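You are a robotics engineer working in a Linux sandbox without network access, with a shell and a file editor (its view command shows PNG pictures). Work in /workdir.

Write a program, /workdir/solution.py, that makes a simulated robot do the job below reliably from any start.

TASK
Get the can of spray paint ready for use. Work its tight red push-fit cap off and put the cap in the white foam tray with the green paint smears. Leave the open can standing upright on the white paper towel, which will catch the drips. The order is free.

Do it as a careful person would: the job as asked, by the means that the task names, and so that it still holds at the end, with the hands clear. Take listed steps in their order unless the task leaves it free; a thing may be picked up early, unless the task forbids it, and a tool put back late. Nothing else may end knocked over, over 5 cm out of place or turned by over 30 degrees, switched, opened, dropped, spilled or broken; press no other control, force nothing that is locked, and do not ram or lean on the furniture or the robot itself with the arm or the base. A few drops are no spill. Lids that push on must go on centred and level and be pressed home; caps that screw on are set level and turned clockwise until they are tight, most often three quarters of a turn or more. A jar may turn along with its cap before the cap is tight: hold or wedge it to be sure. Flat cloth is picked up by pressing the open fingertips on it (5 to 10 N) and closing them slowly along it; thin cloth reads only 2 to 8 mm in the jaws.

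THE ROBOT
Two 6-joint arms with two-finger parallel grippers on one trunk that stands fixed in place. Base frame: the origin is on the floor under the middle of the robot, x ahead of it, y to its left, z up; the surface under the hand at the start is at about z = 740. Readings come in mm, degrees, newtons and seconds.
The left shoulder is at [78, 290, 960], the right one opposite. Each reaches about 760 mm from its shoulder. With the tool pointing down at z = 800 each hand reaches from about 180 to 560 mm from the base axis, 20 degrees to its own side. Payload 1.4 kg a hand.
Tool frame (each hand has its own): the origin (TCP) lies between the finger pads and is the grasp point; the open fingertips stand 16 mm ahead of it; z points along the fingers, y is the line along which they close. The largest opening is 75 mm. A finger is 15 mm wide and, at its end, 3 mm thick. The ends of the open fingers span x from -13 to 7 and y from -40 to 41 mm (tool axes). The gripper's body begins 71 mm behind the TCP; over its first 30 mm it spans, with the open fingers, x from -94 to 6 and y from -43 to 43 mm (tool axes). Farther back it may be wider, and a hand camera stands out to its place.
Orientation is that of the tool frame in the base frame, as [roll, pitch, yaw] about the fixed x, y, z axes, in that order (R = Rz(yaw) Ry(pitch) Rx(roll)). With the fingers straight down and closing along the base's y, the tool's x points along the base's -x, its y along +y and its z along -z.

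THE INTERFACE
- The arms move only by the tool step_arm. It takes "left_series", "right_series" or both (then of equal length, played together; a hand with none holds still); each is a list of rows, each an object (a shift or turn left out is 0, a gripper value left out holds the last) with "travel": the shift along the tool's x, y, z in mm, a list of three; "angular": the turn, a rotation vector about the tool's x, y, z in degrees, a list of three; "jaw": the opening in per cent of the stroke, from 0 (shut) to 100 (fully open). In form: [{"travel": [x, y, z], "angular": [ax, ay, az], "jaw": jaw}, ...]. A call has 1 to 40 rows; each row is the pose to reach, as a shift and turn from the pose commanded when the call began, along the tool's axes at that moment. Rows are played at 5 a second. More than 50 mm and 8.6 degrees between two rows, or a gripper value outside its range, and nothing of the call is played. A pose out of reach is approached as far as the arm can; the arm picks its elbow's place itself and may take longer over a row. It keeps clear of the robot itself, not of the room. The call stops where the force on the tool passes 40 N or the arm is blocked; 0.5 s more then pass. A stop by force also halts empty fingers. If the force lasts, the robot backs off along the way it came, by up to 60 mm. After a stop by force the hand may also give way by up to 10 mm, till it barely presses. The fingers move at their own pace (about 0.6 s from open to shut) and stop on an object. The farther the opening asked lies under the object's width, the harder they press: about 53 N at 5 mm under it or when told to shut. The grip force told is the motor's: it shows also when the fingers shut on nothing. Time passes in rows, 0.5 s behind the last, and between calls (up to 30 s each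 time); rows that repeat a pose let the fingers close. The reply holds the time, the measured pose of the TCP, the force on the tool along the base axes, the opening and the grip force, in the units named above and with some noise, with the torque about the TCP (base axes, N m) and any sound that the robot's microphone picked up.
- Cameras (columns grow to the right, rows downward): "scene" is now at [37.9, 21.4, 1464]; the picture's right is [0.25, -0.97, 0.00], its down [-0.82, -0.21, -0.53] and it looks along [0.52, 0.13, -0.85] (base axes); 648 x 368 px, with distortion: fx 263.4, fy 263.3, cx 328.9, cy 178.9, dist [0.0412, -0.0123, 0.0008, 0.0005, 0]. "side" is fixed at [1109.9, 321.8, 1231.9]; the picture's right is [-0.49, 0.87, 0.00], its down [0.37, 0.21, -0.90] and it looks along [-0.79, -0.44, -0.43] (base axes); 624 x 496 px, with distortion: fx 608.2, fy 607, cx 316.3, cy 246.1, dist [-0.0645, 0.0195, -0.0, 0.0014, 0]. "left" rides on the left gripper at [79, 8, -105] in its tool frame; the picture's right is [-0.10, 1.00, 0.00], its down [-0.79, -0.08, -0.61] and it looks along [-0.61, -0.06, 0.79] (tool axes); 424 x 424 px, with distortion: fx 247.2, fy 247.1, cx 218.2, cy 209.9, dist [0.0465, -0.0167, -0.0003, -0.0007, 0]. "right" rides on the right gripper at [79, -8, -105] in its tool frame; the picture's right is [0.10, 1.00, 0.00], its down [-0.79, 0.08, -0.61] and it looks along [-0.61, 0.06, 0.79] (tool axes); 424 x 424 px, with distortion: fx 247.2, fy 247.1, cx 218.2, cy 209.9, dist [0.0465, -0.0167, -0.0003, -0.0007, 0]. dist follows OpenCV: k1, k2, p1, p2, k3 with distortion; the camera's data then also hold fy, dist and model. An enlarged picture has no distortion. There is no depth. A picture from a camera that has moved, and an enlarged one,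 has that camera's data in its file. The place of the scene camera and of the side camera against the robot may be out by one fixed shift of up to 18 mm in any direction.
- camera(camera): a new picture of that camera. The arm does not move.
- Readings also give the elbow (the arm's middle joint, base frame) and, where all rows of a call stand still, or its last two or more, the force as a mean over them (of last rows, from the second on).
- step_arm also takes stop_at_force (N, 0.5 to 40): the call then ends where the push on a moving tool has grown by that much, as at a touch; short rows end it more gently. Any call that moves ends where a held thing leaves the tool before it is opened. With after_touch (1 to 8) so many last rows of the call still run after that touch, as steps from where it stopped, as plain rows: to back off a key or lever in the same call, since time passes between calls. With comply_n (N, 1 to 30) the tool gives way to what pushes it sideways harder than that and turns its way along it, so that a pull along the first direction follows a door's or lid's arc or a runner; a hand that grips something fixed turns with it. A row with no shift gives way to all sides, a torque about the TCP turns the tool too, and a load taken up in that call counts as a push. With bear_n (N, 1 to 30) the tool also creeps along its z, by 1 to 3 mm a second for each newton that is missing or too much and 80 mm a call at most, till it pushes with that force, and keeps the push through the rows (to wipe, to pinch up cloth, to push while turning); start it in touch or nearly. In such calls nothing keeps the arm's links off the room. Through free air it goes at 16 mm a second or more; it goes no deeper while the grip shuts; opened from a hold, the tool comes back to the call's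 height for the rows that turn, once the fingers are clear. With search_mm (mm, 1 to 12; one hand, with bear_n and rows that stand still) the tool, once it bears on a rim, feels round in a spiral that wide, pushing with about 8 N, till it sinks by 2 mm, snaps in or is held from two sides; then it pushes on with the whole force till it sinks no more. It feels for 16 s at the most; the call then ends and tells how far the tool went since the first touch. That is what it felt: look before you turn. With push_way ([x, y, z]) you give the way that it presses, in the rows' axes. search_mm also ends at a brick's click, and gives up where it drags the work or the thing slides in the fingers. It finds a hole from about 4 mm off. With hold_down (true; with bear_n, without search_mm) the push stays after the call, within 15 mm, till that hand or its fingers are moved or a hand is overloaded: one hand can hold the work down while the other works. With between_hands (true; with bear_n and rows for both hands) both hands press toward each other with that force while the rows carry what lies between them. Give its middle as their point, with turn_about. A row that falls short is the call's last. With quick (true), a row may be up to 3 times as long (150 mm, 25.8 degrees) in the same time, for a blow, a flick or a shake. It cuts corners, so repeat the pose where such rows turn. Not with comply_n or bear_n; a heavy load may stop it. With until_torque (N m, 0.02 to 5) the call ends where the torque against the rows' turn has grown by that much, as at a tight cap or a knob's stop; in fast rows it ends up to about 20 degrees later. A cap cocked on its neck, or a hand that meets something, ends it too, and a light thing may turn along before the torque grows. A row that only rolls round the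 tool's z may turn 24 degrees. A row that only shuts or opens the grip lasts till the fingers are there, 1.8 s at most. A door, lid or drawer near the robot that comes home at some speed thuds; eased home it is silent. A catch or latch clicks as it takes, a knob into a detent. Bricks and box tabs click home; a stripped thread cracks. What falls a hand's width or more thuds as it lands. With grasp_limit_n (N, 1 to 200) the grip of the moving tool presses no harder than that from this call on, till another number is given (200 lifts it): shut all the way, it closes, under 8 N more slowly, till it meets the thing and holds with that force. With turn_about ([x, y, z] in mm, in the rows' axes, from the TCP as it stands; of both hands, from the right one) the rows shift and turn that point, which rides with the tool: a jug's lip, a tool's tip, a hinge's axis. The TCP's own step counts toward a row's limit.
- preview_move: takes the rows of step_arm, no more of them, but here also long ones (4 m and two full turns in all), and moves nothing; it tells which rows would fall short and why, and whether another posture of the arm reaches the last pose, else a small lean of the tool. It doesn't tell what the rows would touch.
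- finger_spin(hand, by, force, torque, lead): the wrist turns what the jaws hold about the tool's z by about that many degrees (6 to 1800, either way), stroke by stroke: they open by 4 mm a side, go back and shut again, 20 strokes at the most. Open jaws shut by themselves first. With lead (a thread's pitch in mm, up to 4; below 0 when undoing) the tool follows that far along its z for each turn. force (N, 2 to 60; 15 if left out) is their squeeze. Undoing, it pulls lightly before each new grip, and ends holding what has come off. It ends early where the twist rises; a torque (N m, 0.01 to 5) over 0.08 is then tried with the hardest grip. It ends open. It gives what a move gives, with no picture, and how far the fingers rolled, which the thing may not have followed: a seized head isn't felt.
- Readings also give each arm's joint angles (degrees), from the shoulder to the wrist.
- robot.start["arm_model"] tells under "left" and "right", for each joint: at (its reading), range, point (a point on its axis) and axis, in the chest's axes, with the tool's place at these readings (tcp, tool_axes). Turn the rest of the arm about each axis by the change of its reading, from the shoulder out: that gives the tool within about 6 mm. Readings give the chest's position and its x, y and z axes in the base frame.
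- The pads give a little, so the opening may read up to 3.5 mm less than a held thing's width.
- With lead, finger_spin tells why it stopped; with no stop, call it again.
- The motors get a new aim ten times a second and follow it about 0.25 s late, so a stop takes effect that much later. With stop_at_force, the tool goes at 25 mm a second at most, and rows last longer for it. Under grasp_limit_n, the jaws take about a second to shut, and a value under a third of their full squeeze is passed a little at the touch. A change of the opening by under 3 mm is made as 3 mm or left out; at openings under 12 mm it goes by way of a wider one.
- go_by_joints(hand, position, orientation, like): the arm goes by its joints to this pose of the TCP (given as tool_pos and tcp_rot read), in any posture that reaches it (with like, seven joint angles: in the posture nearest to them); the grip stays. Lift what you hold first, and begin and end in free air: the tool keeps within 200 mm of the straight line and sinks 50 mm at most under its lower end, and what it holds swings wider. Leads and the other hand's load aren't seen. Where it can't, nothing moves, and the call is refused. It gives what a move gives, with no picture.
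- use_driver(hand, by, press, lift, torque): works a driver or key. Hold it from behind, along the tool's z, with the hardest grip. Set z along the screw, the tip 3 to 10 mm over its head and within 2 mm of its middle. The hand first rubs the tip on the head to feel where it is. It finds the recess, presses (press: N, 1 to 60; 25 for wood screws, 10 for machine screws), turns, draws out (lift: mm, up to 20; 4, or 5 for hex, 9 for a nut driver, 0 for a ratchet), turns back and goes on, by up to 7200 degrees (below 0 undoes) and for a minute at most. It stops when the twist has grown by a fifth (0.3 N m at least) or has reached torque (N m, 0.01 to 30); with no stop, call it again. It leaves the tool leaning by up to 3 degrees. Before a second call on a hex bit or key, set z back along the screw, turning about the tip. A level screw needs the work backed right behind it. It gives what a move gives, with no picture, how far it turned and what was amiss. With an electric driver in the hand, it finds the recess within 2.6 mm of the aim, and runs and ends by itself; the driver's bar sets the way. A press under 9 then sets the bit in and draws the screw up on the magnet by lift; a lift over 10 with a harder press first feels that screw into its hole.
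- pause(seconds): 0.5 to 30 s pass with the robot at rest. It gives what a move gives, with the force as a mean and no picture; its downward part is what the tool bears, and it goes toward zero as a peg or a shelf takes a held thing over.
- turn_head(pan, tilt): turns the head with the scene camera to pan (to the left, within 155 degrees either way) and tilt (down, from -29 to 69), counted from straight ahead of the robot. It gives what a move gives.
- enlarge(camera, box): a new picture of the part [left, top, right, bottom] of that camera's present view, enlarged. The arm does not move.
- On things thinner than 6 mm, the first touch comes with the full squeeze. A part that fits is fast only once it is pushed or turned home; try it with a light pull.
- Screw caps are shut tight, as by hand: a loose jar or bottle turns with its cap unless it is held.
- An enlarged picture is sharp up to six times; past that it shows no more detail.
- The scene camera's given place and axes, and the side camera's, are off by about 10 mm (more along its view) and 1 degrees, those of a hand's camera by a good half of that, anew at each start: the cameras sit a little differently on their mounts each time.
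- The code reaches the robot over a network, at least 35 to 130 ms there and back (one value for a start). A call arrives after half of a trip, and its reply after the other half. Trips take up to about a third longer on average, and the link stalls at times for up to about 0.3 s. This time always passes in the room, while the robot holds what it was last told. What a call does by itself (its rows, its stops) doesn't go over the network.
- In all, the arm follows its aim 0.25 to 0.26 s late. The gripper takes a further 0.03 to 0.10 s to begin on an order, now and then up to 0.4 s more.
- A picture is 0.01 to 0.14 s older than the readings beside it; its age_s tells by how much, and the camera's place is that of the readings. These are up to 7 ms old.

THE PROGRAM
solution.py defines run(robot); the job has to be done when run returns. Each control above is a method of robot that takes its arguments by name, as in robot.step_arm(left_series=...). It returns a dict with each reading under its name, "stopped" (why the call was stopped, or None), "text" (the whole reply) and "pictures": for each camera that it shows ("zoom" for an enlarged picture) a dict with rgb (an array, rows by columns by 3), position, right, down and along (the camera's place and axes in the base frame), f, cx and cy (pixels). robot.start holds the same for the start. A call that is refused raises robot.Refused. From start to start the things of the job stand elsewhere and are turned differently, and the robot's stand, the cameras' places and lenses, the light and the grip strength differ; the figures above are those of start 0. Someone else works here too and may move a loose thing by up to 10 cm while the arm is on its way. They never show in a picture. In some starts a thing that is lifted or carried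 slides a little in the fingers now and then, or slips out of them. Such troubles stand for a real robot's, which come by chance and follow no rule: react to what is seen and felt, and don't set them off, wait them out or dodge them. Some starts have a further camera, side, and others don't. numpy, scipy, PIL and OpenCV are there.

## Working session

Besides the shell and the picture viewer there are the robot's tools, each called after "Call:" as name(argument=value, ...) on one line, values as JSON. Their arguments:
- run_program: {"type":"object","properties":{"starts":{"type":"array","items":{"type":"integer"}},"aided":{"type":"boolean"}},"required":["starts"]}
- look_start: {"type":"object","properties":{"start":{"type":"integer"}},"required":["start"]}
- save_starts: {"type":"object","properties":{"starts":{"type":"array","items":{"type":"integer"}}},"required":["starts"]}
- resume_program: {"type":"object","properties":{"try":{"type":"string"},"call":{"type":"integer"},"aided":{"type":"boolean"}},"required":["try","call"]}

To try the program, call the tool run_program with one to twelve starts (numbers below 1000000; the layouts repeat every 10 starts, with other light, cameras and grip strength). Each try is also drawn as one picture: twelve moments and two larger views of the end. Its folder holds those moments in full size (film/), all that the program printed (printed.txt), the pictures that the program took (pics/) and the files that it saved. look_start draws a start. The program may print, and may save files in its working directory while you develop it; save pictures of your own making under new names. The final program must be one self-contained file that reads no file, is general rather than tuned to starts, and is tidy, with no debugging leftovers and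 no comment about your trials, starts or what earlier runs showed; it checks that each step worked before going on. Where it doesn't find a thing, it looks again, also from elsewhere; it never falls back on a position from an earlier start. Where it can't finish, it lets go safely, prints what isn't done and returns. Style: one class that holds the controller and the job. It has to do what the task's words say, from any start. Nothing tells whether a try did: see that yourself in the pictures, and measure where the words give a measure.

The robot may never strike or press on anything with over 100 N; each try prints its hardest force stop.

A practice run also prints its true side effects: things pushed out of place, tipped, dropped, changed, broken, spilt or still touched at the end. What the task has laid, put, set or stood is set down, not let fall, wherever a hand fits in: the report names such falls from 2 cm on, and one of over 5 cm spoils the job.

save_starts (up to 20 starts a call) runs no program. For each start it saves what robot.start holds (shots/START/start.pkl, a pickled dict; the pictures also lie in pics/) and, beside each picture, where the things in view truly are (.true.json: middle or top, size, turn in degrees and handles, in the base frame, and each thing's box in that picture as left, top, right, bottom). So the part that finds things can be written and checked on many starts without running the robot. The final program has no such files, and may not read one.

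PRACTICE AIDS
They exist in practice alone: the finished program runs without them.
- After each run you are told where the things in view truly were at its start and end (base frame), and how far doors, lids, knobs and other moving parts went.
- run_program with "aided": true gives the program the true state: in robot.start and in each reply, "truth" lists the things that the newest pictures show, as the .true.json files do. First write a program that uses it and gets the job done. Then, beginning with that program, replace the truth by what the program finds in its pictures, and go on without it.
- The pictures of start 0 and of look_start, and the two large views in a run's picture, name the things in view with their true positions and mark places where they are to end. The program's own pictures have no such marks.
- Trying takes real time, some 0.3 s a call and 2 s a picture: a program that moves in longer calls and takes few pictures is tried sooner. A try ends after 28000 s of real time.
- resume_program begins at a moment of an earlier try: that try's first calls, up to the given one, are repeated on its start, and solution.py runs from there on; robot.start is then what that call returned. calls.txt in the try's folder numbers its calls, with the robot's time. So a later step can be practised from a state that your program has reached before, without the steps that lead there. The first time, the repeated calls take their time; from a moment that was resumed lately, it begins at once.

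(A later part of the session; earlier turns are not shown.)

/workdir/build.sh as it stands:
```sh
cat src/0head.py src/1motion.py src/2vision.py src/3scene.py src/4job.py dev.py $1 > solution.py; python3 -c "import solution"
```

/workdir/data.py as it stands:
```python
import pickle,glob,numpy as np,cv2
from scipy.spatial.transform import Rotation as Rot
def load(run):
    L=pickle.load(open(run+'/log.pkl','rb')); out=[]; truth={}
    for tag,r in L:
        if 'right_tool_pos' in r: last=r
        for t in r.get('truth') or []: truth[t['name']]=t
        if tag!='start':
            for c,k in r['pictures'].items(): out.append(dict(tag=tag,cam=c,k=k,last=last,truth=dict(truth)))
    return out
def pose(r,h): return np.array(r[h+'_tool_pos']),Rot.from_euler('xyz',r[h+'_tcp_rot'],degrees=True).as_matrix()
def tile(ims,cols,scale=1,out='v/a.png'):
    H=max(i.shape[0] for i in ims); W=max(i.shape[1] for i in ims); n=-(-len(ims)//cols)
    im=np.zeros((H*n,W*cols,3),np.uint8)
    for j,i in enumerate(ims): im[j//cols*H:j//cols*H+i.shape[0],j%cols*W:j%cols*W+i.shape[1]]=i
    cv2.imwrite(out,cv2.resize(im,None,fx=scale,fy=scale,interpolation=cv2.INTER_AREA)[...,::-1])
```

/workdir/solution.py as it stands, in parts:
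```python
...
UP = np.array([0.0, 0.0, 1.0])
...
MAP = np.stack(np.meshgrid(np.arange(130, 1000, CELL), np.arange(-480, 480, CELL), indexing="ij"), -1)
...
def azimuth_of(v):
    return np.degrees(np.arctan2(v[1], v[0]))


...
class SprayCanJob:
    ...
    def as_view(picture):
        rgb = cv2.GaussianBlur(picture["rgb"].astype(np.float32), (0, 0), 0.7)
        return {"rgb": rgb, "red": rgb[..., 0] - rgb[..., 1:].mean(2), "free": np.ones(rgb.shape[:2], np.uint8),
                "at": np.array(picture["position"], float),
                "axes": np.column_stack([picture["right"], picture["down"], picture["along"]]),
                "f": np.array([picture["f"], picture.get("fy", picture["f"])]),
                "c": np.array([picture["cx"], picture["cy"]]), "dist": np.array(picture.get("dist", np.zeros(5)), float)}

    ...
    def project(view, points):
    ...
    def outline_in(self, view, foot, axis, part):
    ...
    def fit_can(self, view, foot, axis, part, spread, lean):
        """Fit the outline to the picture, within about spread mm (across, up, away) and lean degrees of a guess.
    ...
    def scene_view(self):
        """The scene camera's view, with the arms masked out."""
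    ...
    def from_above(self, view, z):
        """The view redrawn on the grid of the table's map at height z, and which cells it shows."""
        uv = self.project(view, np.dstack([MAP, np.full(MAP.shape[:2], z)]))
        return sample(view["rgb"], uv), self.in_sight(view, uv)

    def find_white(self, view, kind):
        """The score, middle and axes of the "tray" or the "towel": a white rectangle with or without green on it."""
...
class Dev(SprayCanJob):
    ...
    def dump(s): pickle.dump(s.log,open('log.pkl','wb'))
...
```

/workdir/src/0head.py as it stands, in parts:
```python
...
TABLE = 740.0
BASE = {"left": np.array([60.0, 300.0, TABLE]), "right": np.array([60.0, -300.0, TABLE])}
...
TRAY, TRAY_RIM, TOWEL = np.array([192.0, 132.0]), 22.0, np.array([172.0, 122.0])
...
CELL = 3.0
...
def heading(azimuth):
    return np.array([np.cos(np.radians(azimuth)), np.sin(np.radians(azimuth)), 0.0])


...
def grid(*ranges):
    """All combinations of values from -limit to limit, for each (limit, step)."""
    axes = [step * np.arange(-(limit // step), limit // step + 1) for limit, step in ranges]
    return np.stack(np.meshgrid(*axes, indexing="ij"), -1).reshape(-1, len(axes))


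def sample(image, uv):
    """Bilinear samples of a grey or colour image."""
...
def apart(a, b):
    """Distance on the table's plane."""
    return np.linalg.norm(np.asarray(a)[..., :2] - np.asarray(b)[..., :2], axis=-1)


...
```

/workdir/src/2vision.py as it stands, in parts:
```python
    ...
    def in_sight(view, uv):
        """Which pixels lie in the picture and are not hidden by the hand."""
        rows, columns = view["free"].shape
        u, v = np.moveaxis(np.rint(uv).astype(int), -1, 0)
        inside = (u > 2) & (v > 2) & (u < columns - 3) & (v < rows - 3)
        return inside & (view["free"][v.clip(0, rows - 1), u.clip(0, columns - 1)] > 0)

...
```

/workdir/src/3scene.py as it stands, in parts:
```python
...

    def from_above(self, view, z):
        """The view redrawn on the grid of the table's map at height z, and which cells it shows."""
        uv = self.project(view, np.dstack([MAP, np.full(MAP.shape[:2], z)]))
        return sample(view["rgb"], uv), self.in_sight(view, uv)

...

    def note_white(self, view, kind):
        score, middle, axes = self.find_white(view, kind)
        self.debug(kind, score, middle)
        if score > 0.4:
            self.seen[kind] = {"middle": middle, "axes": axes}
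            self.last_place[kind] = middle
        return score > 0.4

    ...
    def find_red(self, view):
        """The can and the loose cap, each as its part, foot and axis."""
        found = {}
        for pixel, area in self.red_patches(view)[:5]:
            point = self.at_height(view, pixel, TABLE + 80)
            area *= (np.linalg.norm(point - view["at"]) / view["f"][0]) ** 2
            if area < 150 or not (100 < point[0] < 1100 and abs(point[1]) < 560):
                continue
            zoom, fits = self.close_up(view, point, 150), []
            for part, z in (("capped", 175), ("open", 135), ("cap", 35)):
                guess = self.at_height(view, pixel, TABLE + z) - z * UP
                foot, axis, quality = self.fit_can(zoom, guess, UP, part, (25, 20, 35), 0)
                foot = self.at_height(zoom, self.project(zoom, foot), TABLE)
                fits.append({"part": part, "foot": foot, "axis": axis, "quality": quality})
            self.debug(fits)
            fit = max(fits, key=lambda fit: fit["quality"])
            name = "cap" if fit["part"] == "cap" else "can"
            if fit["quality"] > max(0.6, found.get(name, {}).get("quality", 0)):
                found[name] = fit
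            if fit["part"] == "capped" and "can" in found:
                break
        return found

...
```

View /workdir/v/a.png

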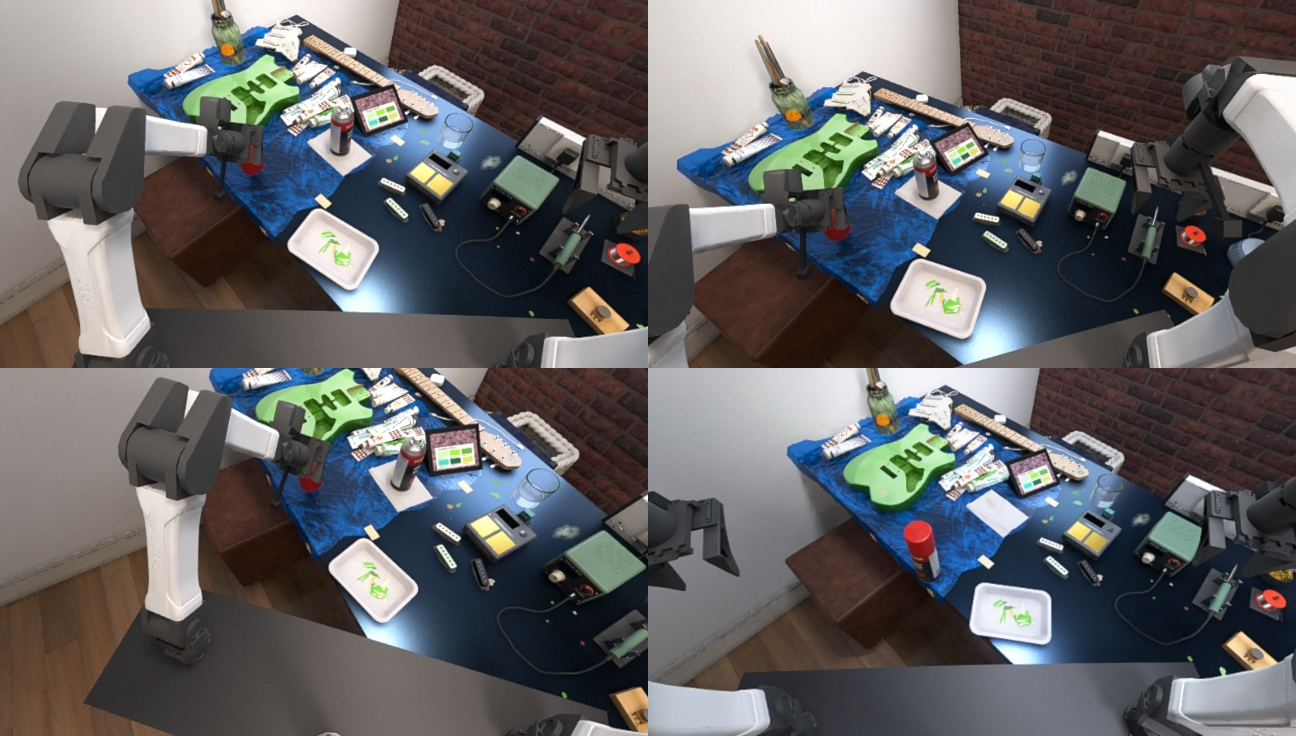

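```bash
cd /workdir && cat > /tmp/a.py <<'E'
import sys; sys.path.insert(0,'/workdir')
from data import *
import solution as S
class R: pass
ims=[]
for run,i in (('028_start26',0),('028_start26',-1),('028_start23',0),('028_start32',0)):
    p=[p for p in load('runs/'+run) if p['cam']=='scene'][i]
    r=R(); r.start=p['last']; J=S.SprayCanJob(r); J.picture=lambda c:p['k']
    v=J.scene_view(); rgb,seen=J.from_above(v,762)
    level=np.percentile(rgb.min(2)[seen],97)
    white=np.clip((np.minimum(rgb[...,0],rgb[...,2])/level-0.3)/0.3,0,1)*seen
    sc,m,ax=J.find_white(v,'tray'); print(sc,m,level,p['truth']['white foam tray']['centre'])
    a=np.ascontiguousarray(rgb.astype(np.uint8)); w=np.dstack([white*255]*3).astype(np.uint8)
    c=np.array([(m+ax.T@(np.array(s)*S.TRAY/2))[:2] for s in((1,1),(1,-1),(-1,-1),(-1,1))]); c=((c-S.MAP[0,0])/3)[:,::-1]
    for im in(a,w):
        im=cv2.resize(im[:130,60:220],None,fx=2,fy=2); cv2.polylines(im,[((c-[60,0])*2).astype(np.int32)],True,(255,0,0)); ims.append(im)
for run in glob.glob('runs/028_*'):
    Z=[p for p in load(run) if p['cam']=='zoom' and 'survey' in p['tag']]
    for p in Z[-2:]:
        ims.append(cv2.resize(p['k']['rgb'],(320,260),interpolation=cv2.INTER_AREA))
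tile(ims,4)
E
python3 /tmp/a.py
```

```text
0.56514746 [ 306.5 -124.9  740. ] 231.1606 [307.0, -102.0, 751.0]
0.52593666 [816.  322.9 740. ] 230.59293 [297.0, -91.0, 751.0]
0.601235 [340.7  -4.7 740. ] 225.92206 [330.0, -3.0, 751.0]
0.83588666 [ 334.2 -173.4  740. ] 252.1107 [342.0, -161.0, 751.0]
```

View /workdir/v/a.png

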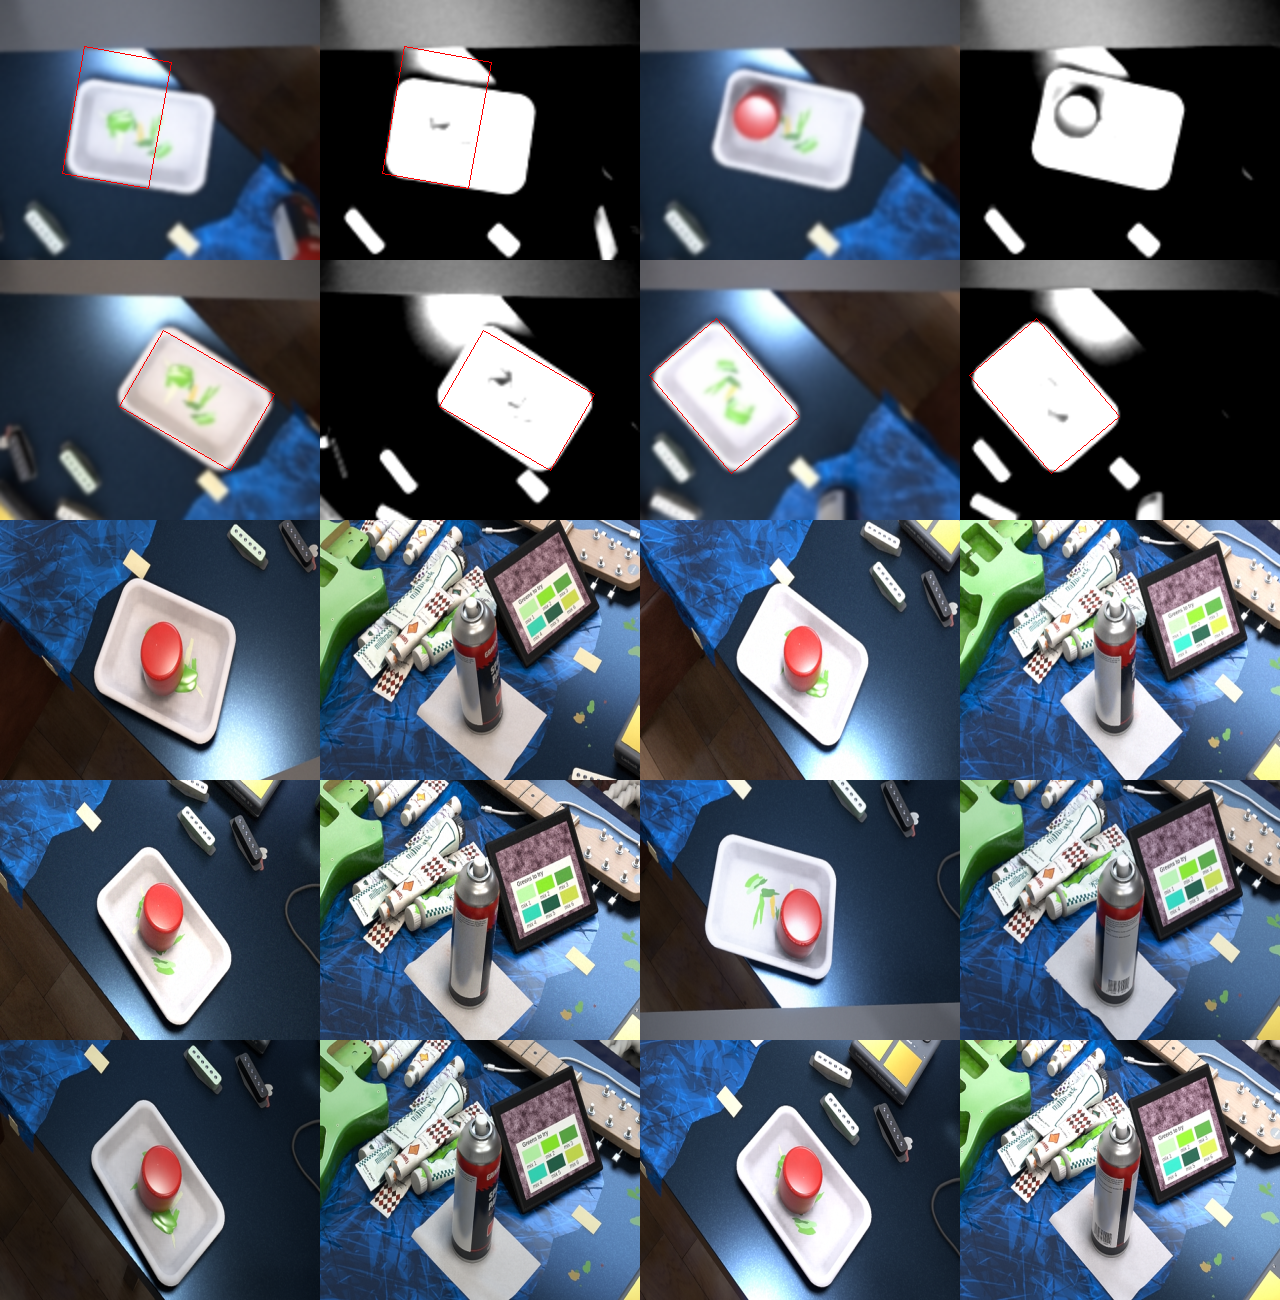

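```bash
cd /workdir && cat > /tmp/a.py <<'E'
import json,glob
for s in range(20):
    T={}
    for f in glob.glob(f'shots/{s}/pics/*.true.json'):
        d=json.load(open(f)); d=d if isinstance(d,list) else d.get('things',d)
        for t in d: T[t['name']]=t
    print(s,[(n[-5:],T[n].get('size')) for n in('white foam tray','stained paper towel','spray can','lid') if n in T])
E
python3 /tmp/a.py; cat t2.py | head -60; ls *.py
```

```text
0 [(' tray', [192.0, 132.0, 22.0]), ('towel', None), ('y can', [66.0, 66.0, 179.0]), ('lid', [66.0, 66.0, 51.0])]
1 [(' tray', [192.0, 132.0, 22.0]), ('towel', None), ('y can', [66.0, 66.0, 179.0])]
2 [(' tray', [192.0, 132.0, 22.0]), ('towel', None), ('y can', [66.0, 66.0, 179.0]), ('lid', [66.0, 66.0, 51.0])]
3 [(' tray', [192.0, 132.0, 22.0]), ('towel', None), ('y can', [66.0, 66.0, 179.0]), ('lid', [66.0, 66.0, 51.0])]
4 [(' tray', [192.0, 132.0, 22.0]), ('towel', None), ('y can', [66.0, 66.0, 179.0]), ('lid', [66.0, 66.0, 51.0])]
5 [(' tray', [192.0, 132.0, 22.0]), ('towel', None), ('y can', [66.0, 66.0, 179.0]), ('lid', [66.0, 66.0, 51.0])]
6 [(' tray', [192.0, 132.0, 22.0]), ('towel', None), ('y can', [66.0, 66.0, 179.0]), ('lid', [66.0, 66.0, 51.0])]
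7 [(' tray', [192.0, 132.0, 22.0]), ('towel', None), ('y can', [66.0, 66.0, 179.0])]
8 [(' tray', [192.0, 132.0, 22.0]), ('towel', None), ('y can', [66.0, 66.0, 179.0]), ('lid', [66.0, 66.0, 51.0])]
9 [(' tray', [192.0, 132.0, 22.0]), ('towel', None), ('y can', [66.0, 66.0, 179.0])]
10 [(' tray', [192.0, 132.0, 22.0]), ('towel', None), ('y can', [66.0, 66.0, 179.0])]
11 [(' tray', [192.0, 132.0, 22.0]), ('towel', None), ('y can', [66.0, 66.0, 179.0]), ('lid', [66.0, 66.0, 51.0])]
12 [(' tray', [192.0, 132.0, 22.0]), ('towel', None), ('y can', [66.0, 66.0, 179.0]), ('lid', [66.0, 66.0, 51.0])]
13 [(' tray', [192.0, 132.0, 22.0]), ('towel', None), ('y can', [66.0, 66.0, 179.0]), ('lid', [66.0, 66.0, 51.0])]
14 [(' tray', [192.0, 132.0, 22.0]), ('towel', None), ('y can', [66.0, 66.0, 179.0]), ('lid', [66.0, 66.0, 51.0])]
15 [(' tray', [192.0, 132.0, 22.0]), ('towel', None), ('y can', [66.0, 66.0, 179.0]), ('lid', [66.0, 66.0, 51.0])]
16 [(' tray', [192.0, 132.0, 22.0]), ('towel', None), ('y can', [66.0, 66.0, 179.0]), ('lid', [66.0, 66.0, 51.0])]
17 [(' tray', [192.0, 132.0, 22.0]), ('towel', None), ('y can', [66.0, 66.0, 179.0]), ('lid', [66.0, 66.0, 51.0])]
18 [(' tray', [192.0, 132.0, 22.0]), ('towel', None), ('y can', [66.0, 66.0, 179.0]), ('lid', [66.0, 66.0, 51.0])]
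19 [(' tray', [192.0, 132.0, 22.0]), ('towel', None), ('y can', [66.0, 66.0, 179.0])]
import sys,time; from data import *; import solution as S; from solution import *
np.set_printoptions(precision=1,suppress=True)
class R: pass
ims=[]
def face(J,h,k,pitch):
    v=J.hand_view(h,k); z,a=np.meshgrid(np.arange(-80,39.0),np.radians(np.arange(-40,41,2)),indexing='ij')
    pts=np.dstack([-RADIUS*np.cos(a),RADIUS*np.sin(a),z])@tool_axes(0,pitch)
    rgb=sample(v['rgb'],J.project(v,J.from_tool(h,pts)))
    return rgb[...,0]/(rgb.sum(2)+15),rgb
for run in sys.argv[1:]:
    D=load(run); r=R(); r.start=D[0]['last']; J=S.SprayCanJob(r); first={}; row=[]
    for d in D:
        h=d['cam']; J.now=d['last']
        if d['tag']=='calibrate': J.mount[h]=J.fit_mount(h,d['k'])[0]
        if h not in('left','right'): continue
        if 'take' in d['tag']: first.pop(h,None); continue
        if not 45<J.gap(h)<70: continue
        T=d['truth']; p,A=J.pose(h); pitch,H=(48,31) if h=='left' else (14,104)
        f,rgb=face(J,h,d['k'],pitch); ims.append(rgb[::-1].clip(0,255).astype(np.uint8))
        dz=p[2]-T['lid' if h=='left' else 'spray can']['centre'][2]
        first.setdefault(h,(f,dz)); lo=70 if h=='right' else 35
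        m=cv2.matchTemplate(f,first[h][0][lo:-4],cv2.TM_CCOEFF_NORMED)[:,0]
        row.append('%s %d(%.2f/%.2f)~%.0f g%.1f'%(h[0],lo-m.argmax(),m.max(),m[lo],dz-first[h][1],J.gap(h)))
    print(run[5:],' | '.join(row))
tile(ims[:64],16,2)
ba.py
clear.py
clear2.py
clear3.py
data.py
dev.py
e1.py
e10.py
e11.py
e12.py
e2.py
e3.py
e4.py
e5.py
e6.py
e7.py
e8.py
e9.py
ev.py
kin.py
lags.py
lib.py
mont.py
moved.py
orth.py
ov.py
reach.py
replay.py
smoke.py
solution.py
summ.py
t1.py
t2.py
t3.py
tab.py
ts.py
tv.py
```

```bash
cd /workdir && cat > /tmp/a.py <<'E'
import sys; sys.path.insert(0,'/workdir')
from data import *
import solution as S
from solution import *
class R: pass
ims=[]
for run in ('028_start23','028_start33','028_start29','028_start32'):
    D=load('runs/'+run); p=[p for p in D if p['cam']=='zoom' and 'survey' in p['tag']][-1]
    r=R(); r.start=p['last']; J=S.SprayCanJob(r)
    v=J.as_view(p['k']); c=np.array(p['truth']['spray can']['centre'],float); c[2]=740
    f,a,q=J.fit_can(v,c,UP,'open',(40,30,45),0); print(f,q,c,p['k']['rgb'].shape)
    pts,n,k=J.outline_in(v,f,a,'open'); uv=J.project(v,pts)
    im=cv2.resize(p['k']['rgb'],None,fx=2,fy=2,interpolation=cv2.INTER_CUBIC)
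    for u,kk in zip(uv,k): cv2.circle(im,(int(u[0]*2+1),int(u[1]*2+1)),1,[(0,255,0),(255,255,0),(0,255,255)][kk],-1)
    m=(uv.mean(0)*2).astype(int); ims.append(im[max(0,m[1]-400):m[1]+330,m[0]-160:m[0]+160])
tile(ims,4)
E
python3 /tmp/a.py
```

```text
[684.1 -34.8 731.4] 0.6104651162790697 [659. -22. 740.] (372, 648, 3)
[679.6  -7.2 726.3] 0.9651162790697674 [660.  -7. 740.] (372, 648, 3)
[756.5 -98.6 733.7] 0.957892882311487 [727. -89. 740.] (372, 648, 3)
[ 665.6 -104.6  726.5] 0.9689922480620154 [661. -87. 740.] (372, 648, 3)
```

View /workdir/v/a.png

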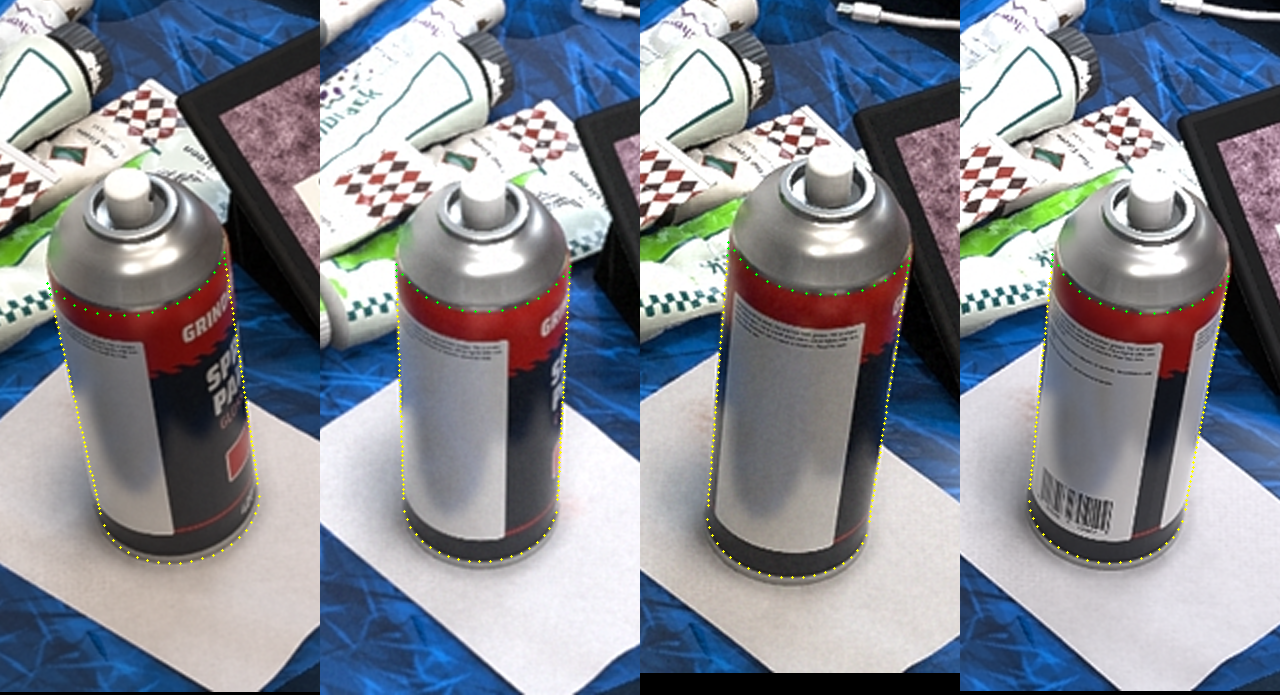

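```bash
cd /workdir && cat > mkset.py <<'E'
from data import *
import solution as S, sys
out=[]
for run in sorted(glob.glob('runs/02[1-9]_*')+glob.glob('runs/0[3-9]*')):
    try: D=load(run)
    except Exception: continue
    for p in D:
        if p['cam']=='scene' and 'white foam tray' in p['truth'] and 'stained paper towel' in p['truth']:
            last={k:v for k,v in p['last'].items() if k not in('pictures','truth')}
            out.append(dict(run=run[5:],tag=p['tag'],k=p['k'],last=last,truth=p['truth']))
for s in range(20):
    r=pickle.load(open(f'shots/{s}/start.pkl','rb')); import json
    T={}
    for f in glob.glob(f'shots/{s}/pics/*.true.json'):
        d=json.load(open(f)); d=d if isinstance(d,list) else d.get('things',d)
        for t in d: T[t['name']]=t
    out.append(dict(run=f'shot{s}',tag='start',k=r['pictures']['scene'],last={k:v for k,v in r.items() if k!='pictures'},truth=T))
pickle.dump(out,open('/tmp/set.pkl','wb')); print(len(out), out[0]['truth']['white foam tray'])
E
python3 mkset.py
cat > ev2.py <<'E'
import pickle,sys,numpy as np,cv2,multiprocessing as mp
import solution as S
cv2.setNumThreads(1)
D=pickle.load(open('/tmp/set.pkl','rb'))
class R: pass
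def one(i):
    p=D[i]; r=R(); r.start=p['last']; J=S.SprayCanJob(r); J.picture=lambda c:p['k']; v=J.scene_view(); o=[]
    for kind,n in(('tray','white foam tray'),('towel','stained paper towel')):
        c=np.array(p['truth'][n]['centre'],float)
        sc,m,ax=J.find_white(v,kind)
        if m is None: m,ax=np.zeros(3),np.eye(3)
        J.last_place={'x':c}; s2=J.find_white(v,kind)[0]; J.last_place={}
        yaw=(S.azimuth_of(ax[0])-p['truth'][n].get('turn',p['truth'][n].get('yaw',0))+90)%180-90
        o.append((sc,*(m-c)[:2],yaw,s2))
    return o
with mp.Pool(2) as P: O=np.array(P.map(one,range(len(D))))
np.set_printoptions(precision=2,suppress=True,linewidth=200)
for j,kind in enumerate(('tray','towel')):
    o=O[:,j]; print(kind,'score pct',np.percentile(o[:,0],[0,2,10,50]),'false pct',np.percentile(o[:,4],[50,90,98,100]))
    n=0
    for p,x in zip(D,o):
        if (x[0]<0.55 or np.hypot(*x[1:3])>55 or x[4]>0.75*x[0] or (j==0 and abs(x[3])>12)) and (p['tag']!='start' or j==0):
            n+=1
            if n<16: print('  ',p['run'],p['tag'][:22],x)
    print('  n',n)
E
time python3 ev2.py
```

```text
179 {'name': 'white foam tray', 'centre': [387.0, -101.0, 751.0], 'size': [192.0, 132.0, 22.0], 'yaw': -127.0, 'tilt': 0, 'foot_top_z': [740.0, 762.0]}
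tray score pct [0.51 0.53 0.57 0.68] false pct [0.52 0.53 0.59 0.59]
   021_start10 survey [  0.61  11.83 -13.34  -3.     0.54]
   021_start10 survey [  0.61  11.71 -13.34  -3.     0.51]
   021_start10 put_can/look_again [  0.51 502.52  98.11  62.     0.51]
   021_start10 put_cap/look_again [  0.59  12.16 -13.08  -3.     0.46]
   021_start10 survey [  0.54  12.69 -13.25  -3.     0.47]
   021_start13 survey [ 0.62 10.45 -4.31  2.    0.53]
   021_start13 survey [ 0.62 10.61 -4.28  2.    0.52]
   021_start13 put_cap/look_again [ 0.62 10.61 -4.3   2.    0.5 ]
   021_start13 survey [ 0.52  9.72 -3.93  0.    0.51]
   021_start15 put_can/look_again [  0.52 487.23 102.57 -21.     0.52]
   021_start18 survey [  0.65   4.52 -10.02   0.     0.53]
   021_start18 survey [  0.65   4.34 -10.22   0.     0.52]
   021_start18 put_cap/look_again [ 0.65  4.51 -9.98  0.    0.51]
   021_start18 survey [  0.64   4.43 -12.25   5.     0.51]
   021_start19 survey [ 0.67 28.27 16.1   2.    0.51]
  n 90
towel score pct [0.23 0.45 0.6  0.76] false pct [0.42 0.51 0.65 0.73]
   021_start15 survey [  0.92  23.67 -23.19  40.     0.73]
   021_start15 survey [  0.92  23.64 -23.15  40.     0.73]
   021_start15 put_can/look_again [  0.67  25.45 -25.44  45.     0.52]
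   021_start19 survey [ 0.63 35.89 21.75 45.    0.51]
   023_start29 put_can/look_again/sce [ 0.51 23.78 -3.24 40.    0.36]
   023_start29 put_cap/look_again/sce [  0.41 104.14 121.31  45.     0.41]
   023_start29 survey/scene_view [   0.51 -364.65  -68.63   40.      0.51]
   023_start29 survey/scene_view [   0.51 -366.44  -70.14   40.      0.51]
   023_start29 survey/scene_view [   0.44 -339.74  -50.06  -50.      0.44]
   024_start29 put_can/look_again/sce [ 0.53 23.62 -5.05 40.    0.36]
   024_start29 survey/scene_view [ 0.59 17.75 -4.03 40.    0.5 ]
   028_start26 survey/scene_view [ 0.62 45.15 19.95 50.    0.52]
   028_start29 survey/scene_view [ 0.59 18.38 -3.76 45.    0.51]
   028_start34 survey/scene_view [ 0.66  7.47 19.35 45.    0.5 ]
  n 14
real	4m47.913s
user	9m16.988s
sys	0m2.568s
```

```bash
cd /workdir && python3 - <<'E'
s=open('src/3scene.py').read()
a=s.index('    def from_above'); b=s.index('    def note_white')
new='''    def from_above(self, view, z, cells=MAP):
        """The view redrawn on the cells of a map at height z, and which cells it shows."""
        uv = self.project(view, np.dstack([cells, np.full(cells.shape[:2], z)]))
        return sample(view["rgb"], uv), self.in_sight(view, uv)

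    def find_white(self, view, kind):
        """The score, middle and axes of the "tray" or the "towel": a white rectangle with or without green on it."""
        size, z = {"tray": (TRAY, TABLE + TRAY_RIM), "towel": (TOWEL, TABLE + 4)}[kind]
        rgb, seen = self.from_above(view, z)
        level = np.percentile(rgb.min(2)[seen], 97)
        green = (rgb[..., 1] > 1.25 * rgb[..., 2]) & (rgb[..., 1] > 1.08 * rgb[..., 0])
        white = np.clip((np.minimum(rgb[..., 0], rgb[..., 2]) / level - 0.3) / 0.3, 0, 1) * ~green
        likely = np.ones(MAP.shape[:2])
        for name, place in self.last_place.items():
            likely *= np.where(apart(MAP, place) < 140, *((1, 0.7) if name == kind else (0, 1)))
        layers = np.dstack([white * seen, green * seen, seen, likely]).astype(np.float32)
        offsets = grid((200 * CELL, CELL), (200 * CELL, CELL)).reshape(401, 401, 2)
        best = 0, None, None
        for yaw in range(0, 180, 5):
            axes = np.array([heading(yaw), heading(yaw + 90)])
            cells = MAP.mean((0, 1)) + offsets @ axes[:, :2]
            turned = cv2.remap(layers, ((cells - MAP[0, 0]) / CELL)[..., ::-1].astype(np.float32), None, cv2.INTER_LINEAR)

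            def share(outer, inner=None):
                """The shares of white and of green between two rectangles round each cell."""
                boxes = [2 * np.rint(box[::-1] / CELL / 2).astype(int) + 1 for box in (outer, inner) if box is not None]
                sums = [cv2.boxFilter(turned, -1, box.tolist(), normalize=False) for box in boxes]
                total, area = sums[0] - sum(sums[1:]), boxes[0].prod() - sum(box.prod() for box in boxes[1:])
                return [total[..., layer] / np.maximum(total[..., 2], 0.7 * area) for layer in (0, 1)]

            filled, smears = share(size - 50)
            if kind == "tray":
                inside = np.clip(smears / 0.03, 0, 1) * np.clip(1.6 * (filled + smears), 0, 1)
            else:
                inside = np.clip(1.2 - smears / 0.05, 0, 1) * np.clip(1.6 * share(size)[0], 0, 1)
            # The camera's true height is uncertain, and with it the size that things seem to have.
            for seeming in (size - 6, size + 3, size + 12):
                score = (share(seeming - 6, seeming - 30)[0] - share(seeming + 30, seeming + 6)[0]) * inside * turned[..., 3]
                if score.max() > best[0]:
                    weight = np.maximum(score - 0.92 * score.max(), 0) * (apart(cells, cells.reshape(-1, 2)[score.argmax()]) < 20)
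                    best = score.max(), np.r_[np.tensordot(weight, cells) / weight.sum(), TABLE], axes
        return best

'''
s=s[:a]+new+s[b:]
s=s.replace('''foot, axis, quality = self.fit_can(zoom, guess, UP, part, (25, 20, 35), 0)''','''foot, _, quality = self.fit_can(zoom, guess, UP, part, (30, 20, 35), 2.5)''').replace('''"foot": foot, "axis": axis, "quality"''','''"foot": foot, "axis": UP, "quality"''')
open('src/3scene.py','w').write(s)
E
sh build.sh; time python3 ev2.py
```

```text
tray score pct [0.5  0.64 0.76 0.87] false pct [0.51 0.62 0.66 0.68]
   021_start10 survey [  0.9   10.73 -12.99   2.     0.67]
   021_start10 put_can/look_again [   0.68  555.81 -141.6   -43.      0.68]
   021_start10 survey [  0.77  10.77 -13.31   2.     0.65]
   021_start13 survey [ 0.64  8.51 -8.77  0.    0.49]
   021_start15 put_can/look_again [  0.5  486.   103.75 -21.     0.5 ]
   021_start19 put_can/look_again [  0.64 586.02 -28.83 -42.     0.64]
   023_start27 put_can/look_again/sce [ 0.88 -1.93  0.34 -2.    0.66]
   023_start29 put_can/look_again/sce [ 0.66  9.43 -8.62  2.    0.59]
   024_start29 put_can/look_again/sce [ 0.77 10.86 -8.88  2.    0.6 ]
   028_start29 uncap/put_can/look_aga [ 0.65  9.86 -9.28  2.    0.6 ]
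   shot19 start [ 0.62 27.91 16.78  2.    0.52]
  n 11
towel score pct [0.26 0.54 0.7  0.85] false pct [0.54 0.59 0.65 0.73]
   021_start15 put_can/look_again [  0.68  23.26 -24.23  45.     0.57]
   021_start18 put_can/look_again [ 0.74  5.78 -8.98 40.    0.59]
   021_start18 put_cap/look_again [ 0.77  5.91 -8.93 40.    0.58]
   021_start18 survey [ 0.75  5.81 -8.87 40.    0.57]
   023_start24 put_can/look_again/sce [ 0.69 10.58 -2.96 40.    0.58]
   023_start28 put_can/look_again/sce [  0.7  -18.39   0.29  40.     0.54]
   023_start29 put_can/look_again/sce [   0.58  265.17 -334.01  -50.      0.58]
   023_start29 put_cap/look_again/sce [   0.56  215.08 -319.09  -50.      0.56]
   023_start29 survey/scene_view [   0.56  215.1  -319.06  -50.      0.56]
   023_start29 survey/scene_view [   0.55  215.31 -318.82  -50.      0.55]
   023_start29 survey/scene_view [   0.55  217.91 -321.4   -50.      0.55]
   023_start31 put_can/look_again/sce [  0.61  23.23 -17.54  40.     0.57]
   024_start29 put_can/look_again/sce [   0.59  264.9  -334.31  -50.      0.59]
   024_start29 put_cap/look_again/sce [ 0.7  19.85 -8.73 40.    0.58]
   024_start29 survey/scene_view [ 0.7  19.99 -8.64 40.    0.57]
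  n 24
real	5m1.938s
user	8m38.458s
sys	1m9.143s
```

```bash
cd /workdir && python3 - <<'E'
s=open('src/3scene.py').read()
s=s.replace('''        size, z = {"tray": (TRAY, TABLE + TRAY_RIM), "towel": (TOWEL, TABLE + 4)}[kind]
''','''        size, z, hand = {"tray": (TRAY, TABLE + TRAY_RIM, "left"), "towel": (TOWEL, TABLE + 4, "right")}[kind]
''').replace('''        likely = np.ones(MAP.shape[:2])
''','''        likely = 1.0 * (apart(MAP, BASE[hand]) < 850)
''')
open('src/3scene.py','w').write(s)
s=open('ev2.py').read()
s=s.replace("class R","D=[p for i,p in enumerate(D) if i==0 or (p['run'],p['tag'])!=(D[i-1]['run'],D[i-1]['tag'])]\nclass R").replace("s2=J.find_white(v,kind)[0]","s2,m2,_=J.find_white(v,kind)").replace("yaw,s2))","yaw,s2,*(m2[:2] if m2 is not None else (0,0))))").replace("x[4]>0.75*x[0]","x[4]>0.65*x[0]").replace('precision=2','precision=2')
open('ev2.py','w').write(s)
E
sh build.sh; time python3 ev2.py
```

```text
tray score pct [0.22 0.55 0.76 0.88] false pct [0.47 0.51 0.52 0.56]
   021_start10 put_can/look_again [  0.22 480.3  164.75  57.     0.22 864.3   64.75]
   021_start13 survey [  0.64   8.51  -8.77   0.     0.49 831.95  11.66]
   021_start15 put_can/look_again [  0.5  486.   103.75 -21.     0.5  816.   -12.25]
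   021_start15 survey [  0.76  28.09 -26.47   2.     0.5  815.73 -12.03]
   021_start19 put_can/look_again [  0.23 509.32 280.78  63.     0.23 880.32 104.78]
   026_start23 survey/scene_view [  0.78   6.26  -6.28   2.     0.51 841.63  24.89]
   028_start33 survey/scene_view [  0.66   4.92  -2.52   3.     0.48 801.81  86.92]
  n 7
towel score pct [0.26 0.45 0.63 0.82] false pct [0.47 0.55 0.59 0.73]
   021_start13 put_can/look_again [   0.76   13.    -16.41   40.      0.53  895.78 -353.29]
   021_start15 put_can/look_again [  0.68  23.26 -24.23  45.     0.57 202.26 412.03]
   023_start25 put_can/look_again/sce [   0.72   10.3     5.87   40.      0.54  886.64 -403.05]
   023_start25 put_cap/look_again/sce [   0.82   10.65    3.74   40.      0.54  886.04 -403.79]
   023_start28 put_can/look_again/sce [   0.7   -18.39    0.29   40.      0.53  887.47 -445.08]
   023_start28 put_cap/look_again/sce [   0.76  -15.32   -2.06   40.      0.53  887.43 -445.18]
   023_start28 survey/scene_view [   0.74  -15.41   -2.     40.      0.52  887.24 -445.25]
   023_start29 put_can/look_again/sce [   0.57   16.54   -6.9    40.      0.38  780.52 -423.08]
   023_start29 put_cap/look_again/sce [   0.45  -91.33 -303.8   -45.      0.45  687.67 -406.8 ]
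   023_start29 survey/scene_view [   0.55 -377.57  -68.24   45.      0.55  401.43 -171.24]
   023_start31 put_can/look_again/sce [  0.61  23.23 -17.54  40.     0.57 154.39 443.98]
   023_start31 put_cap/look_again/sce [  0.84  21.1  -13.55  40.     0.57 154.33 443.99]
   024_start29 put_can/look_again/sce [   0.57   20.11   -5.19   40.      0.37  781.89 -420.98]
   024_start29 survey/scene_view [   0.7    19.99   -8.64   40.      0.55  403.13 -174.94]
   027_start32 survey/scene_view [   0.74  -11.4   -14.7    40.      0.5   855.61 -422.22]
  n 23
real	4m5.162s
user	6m8.191s
sys	1m37.613s
```

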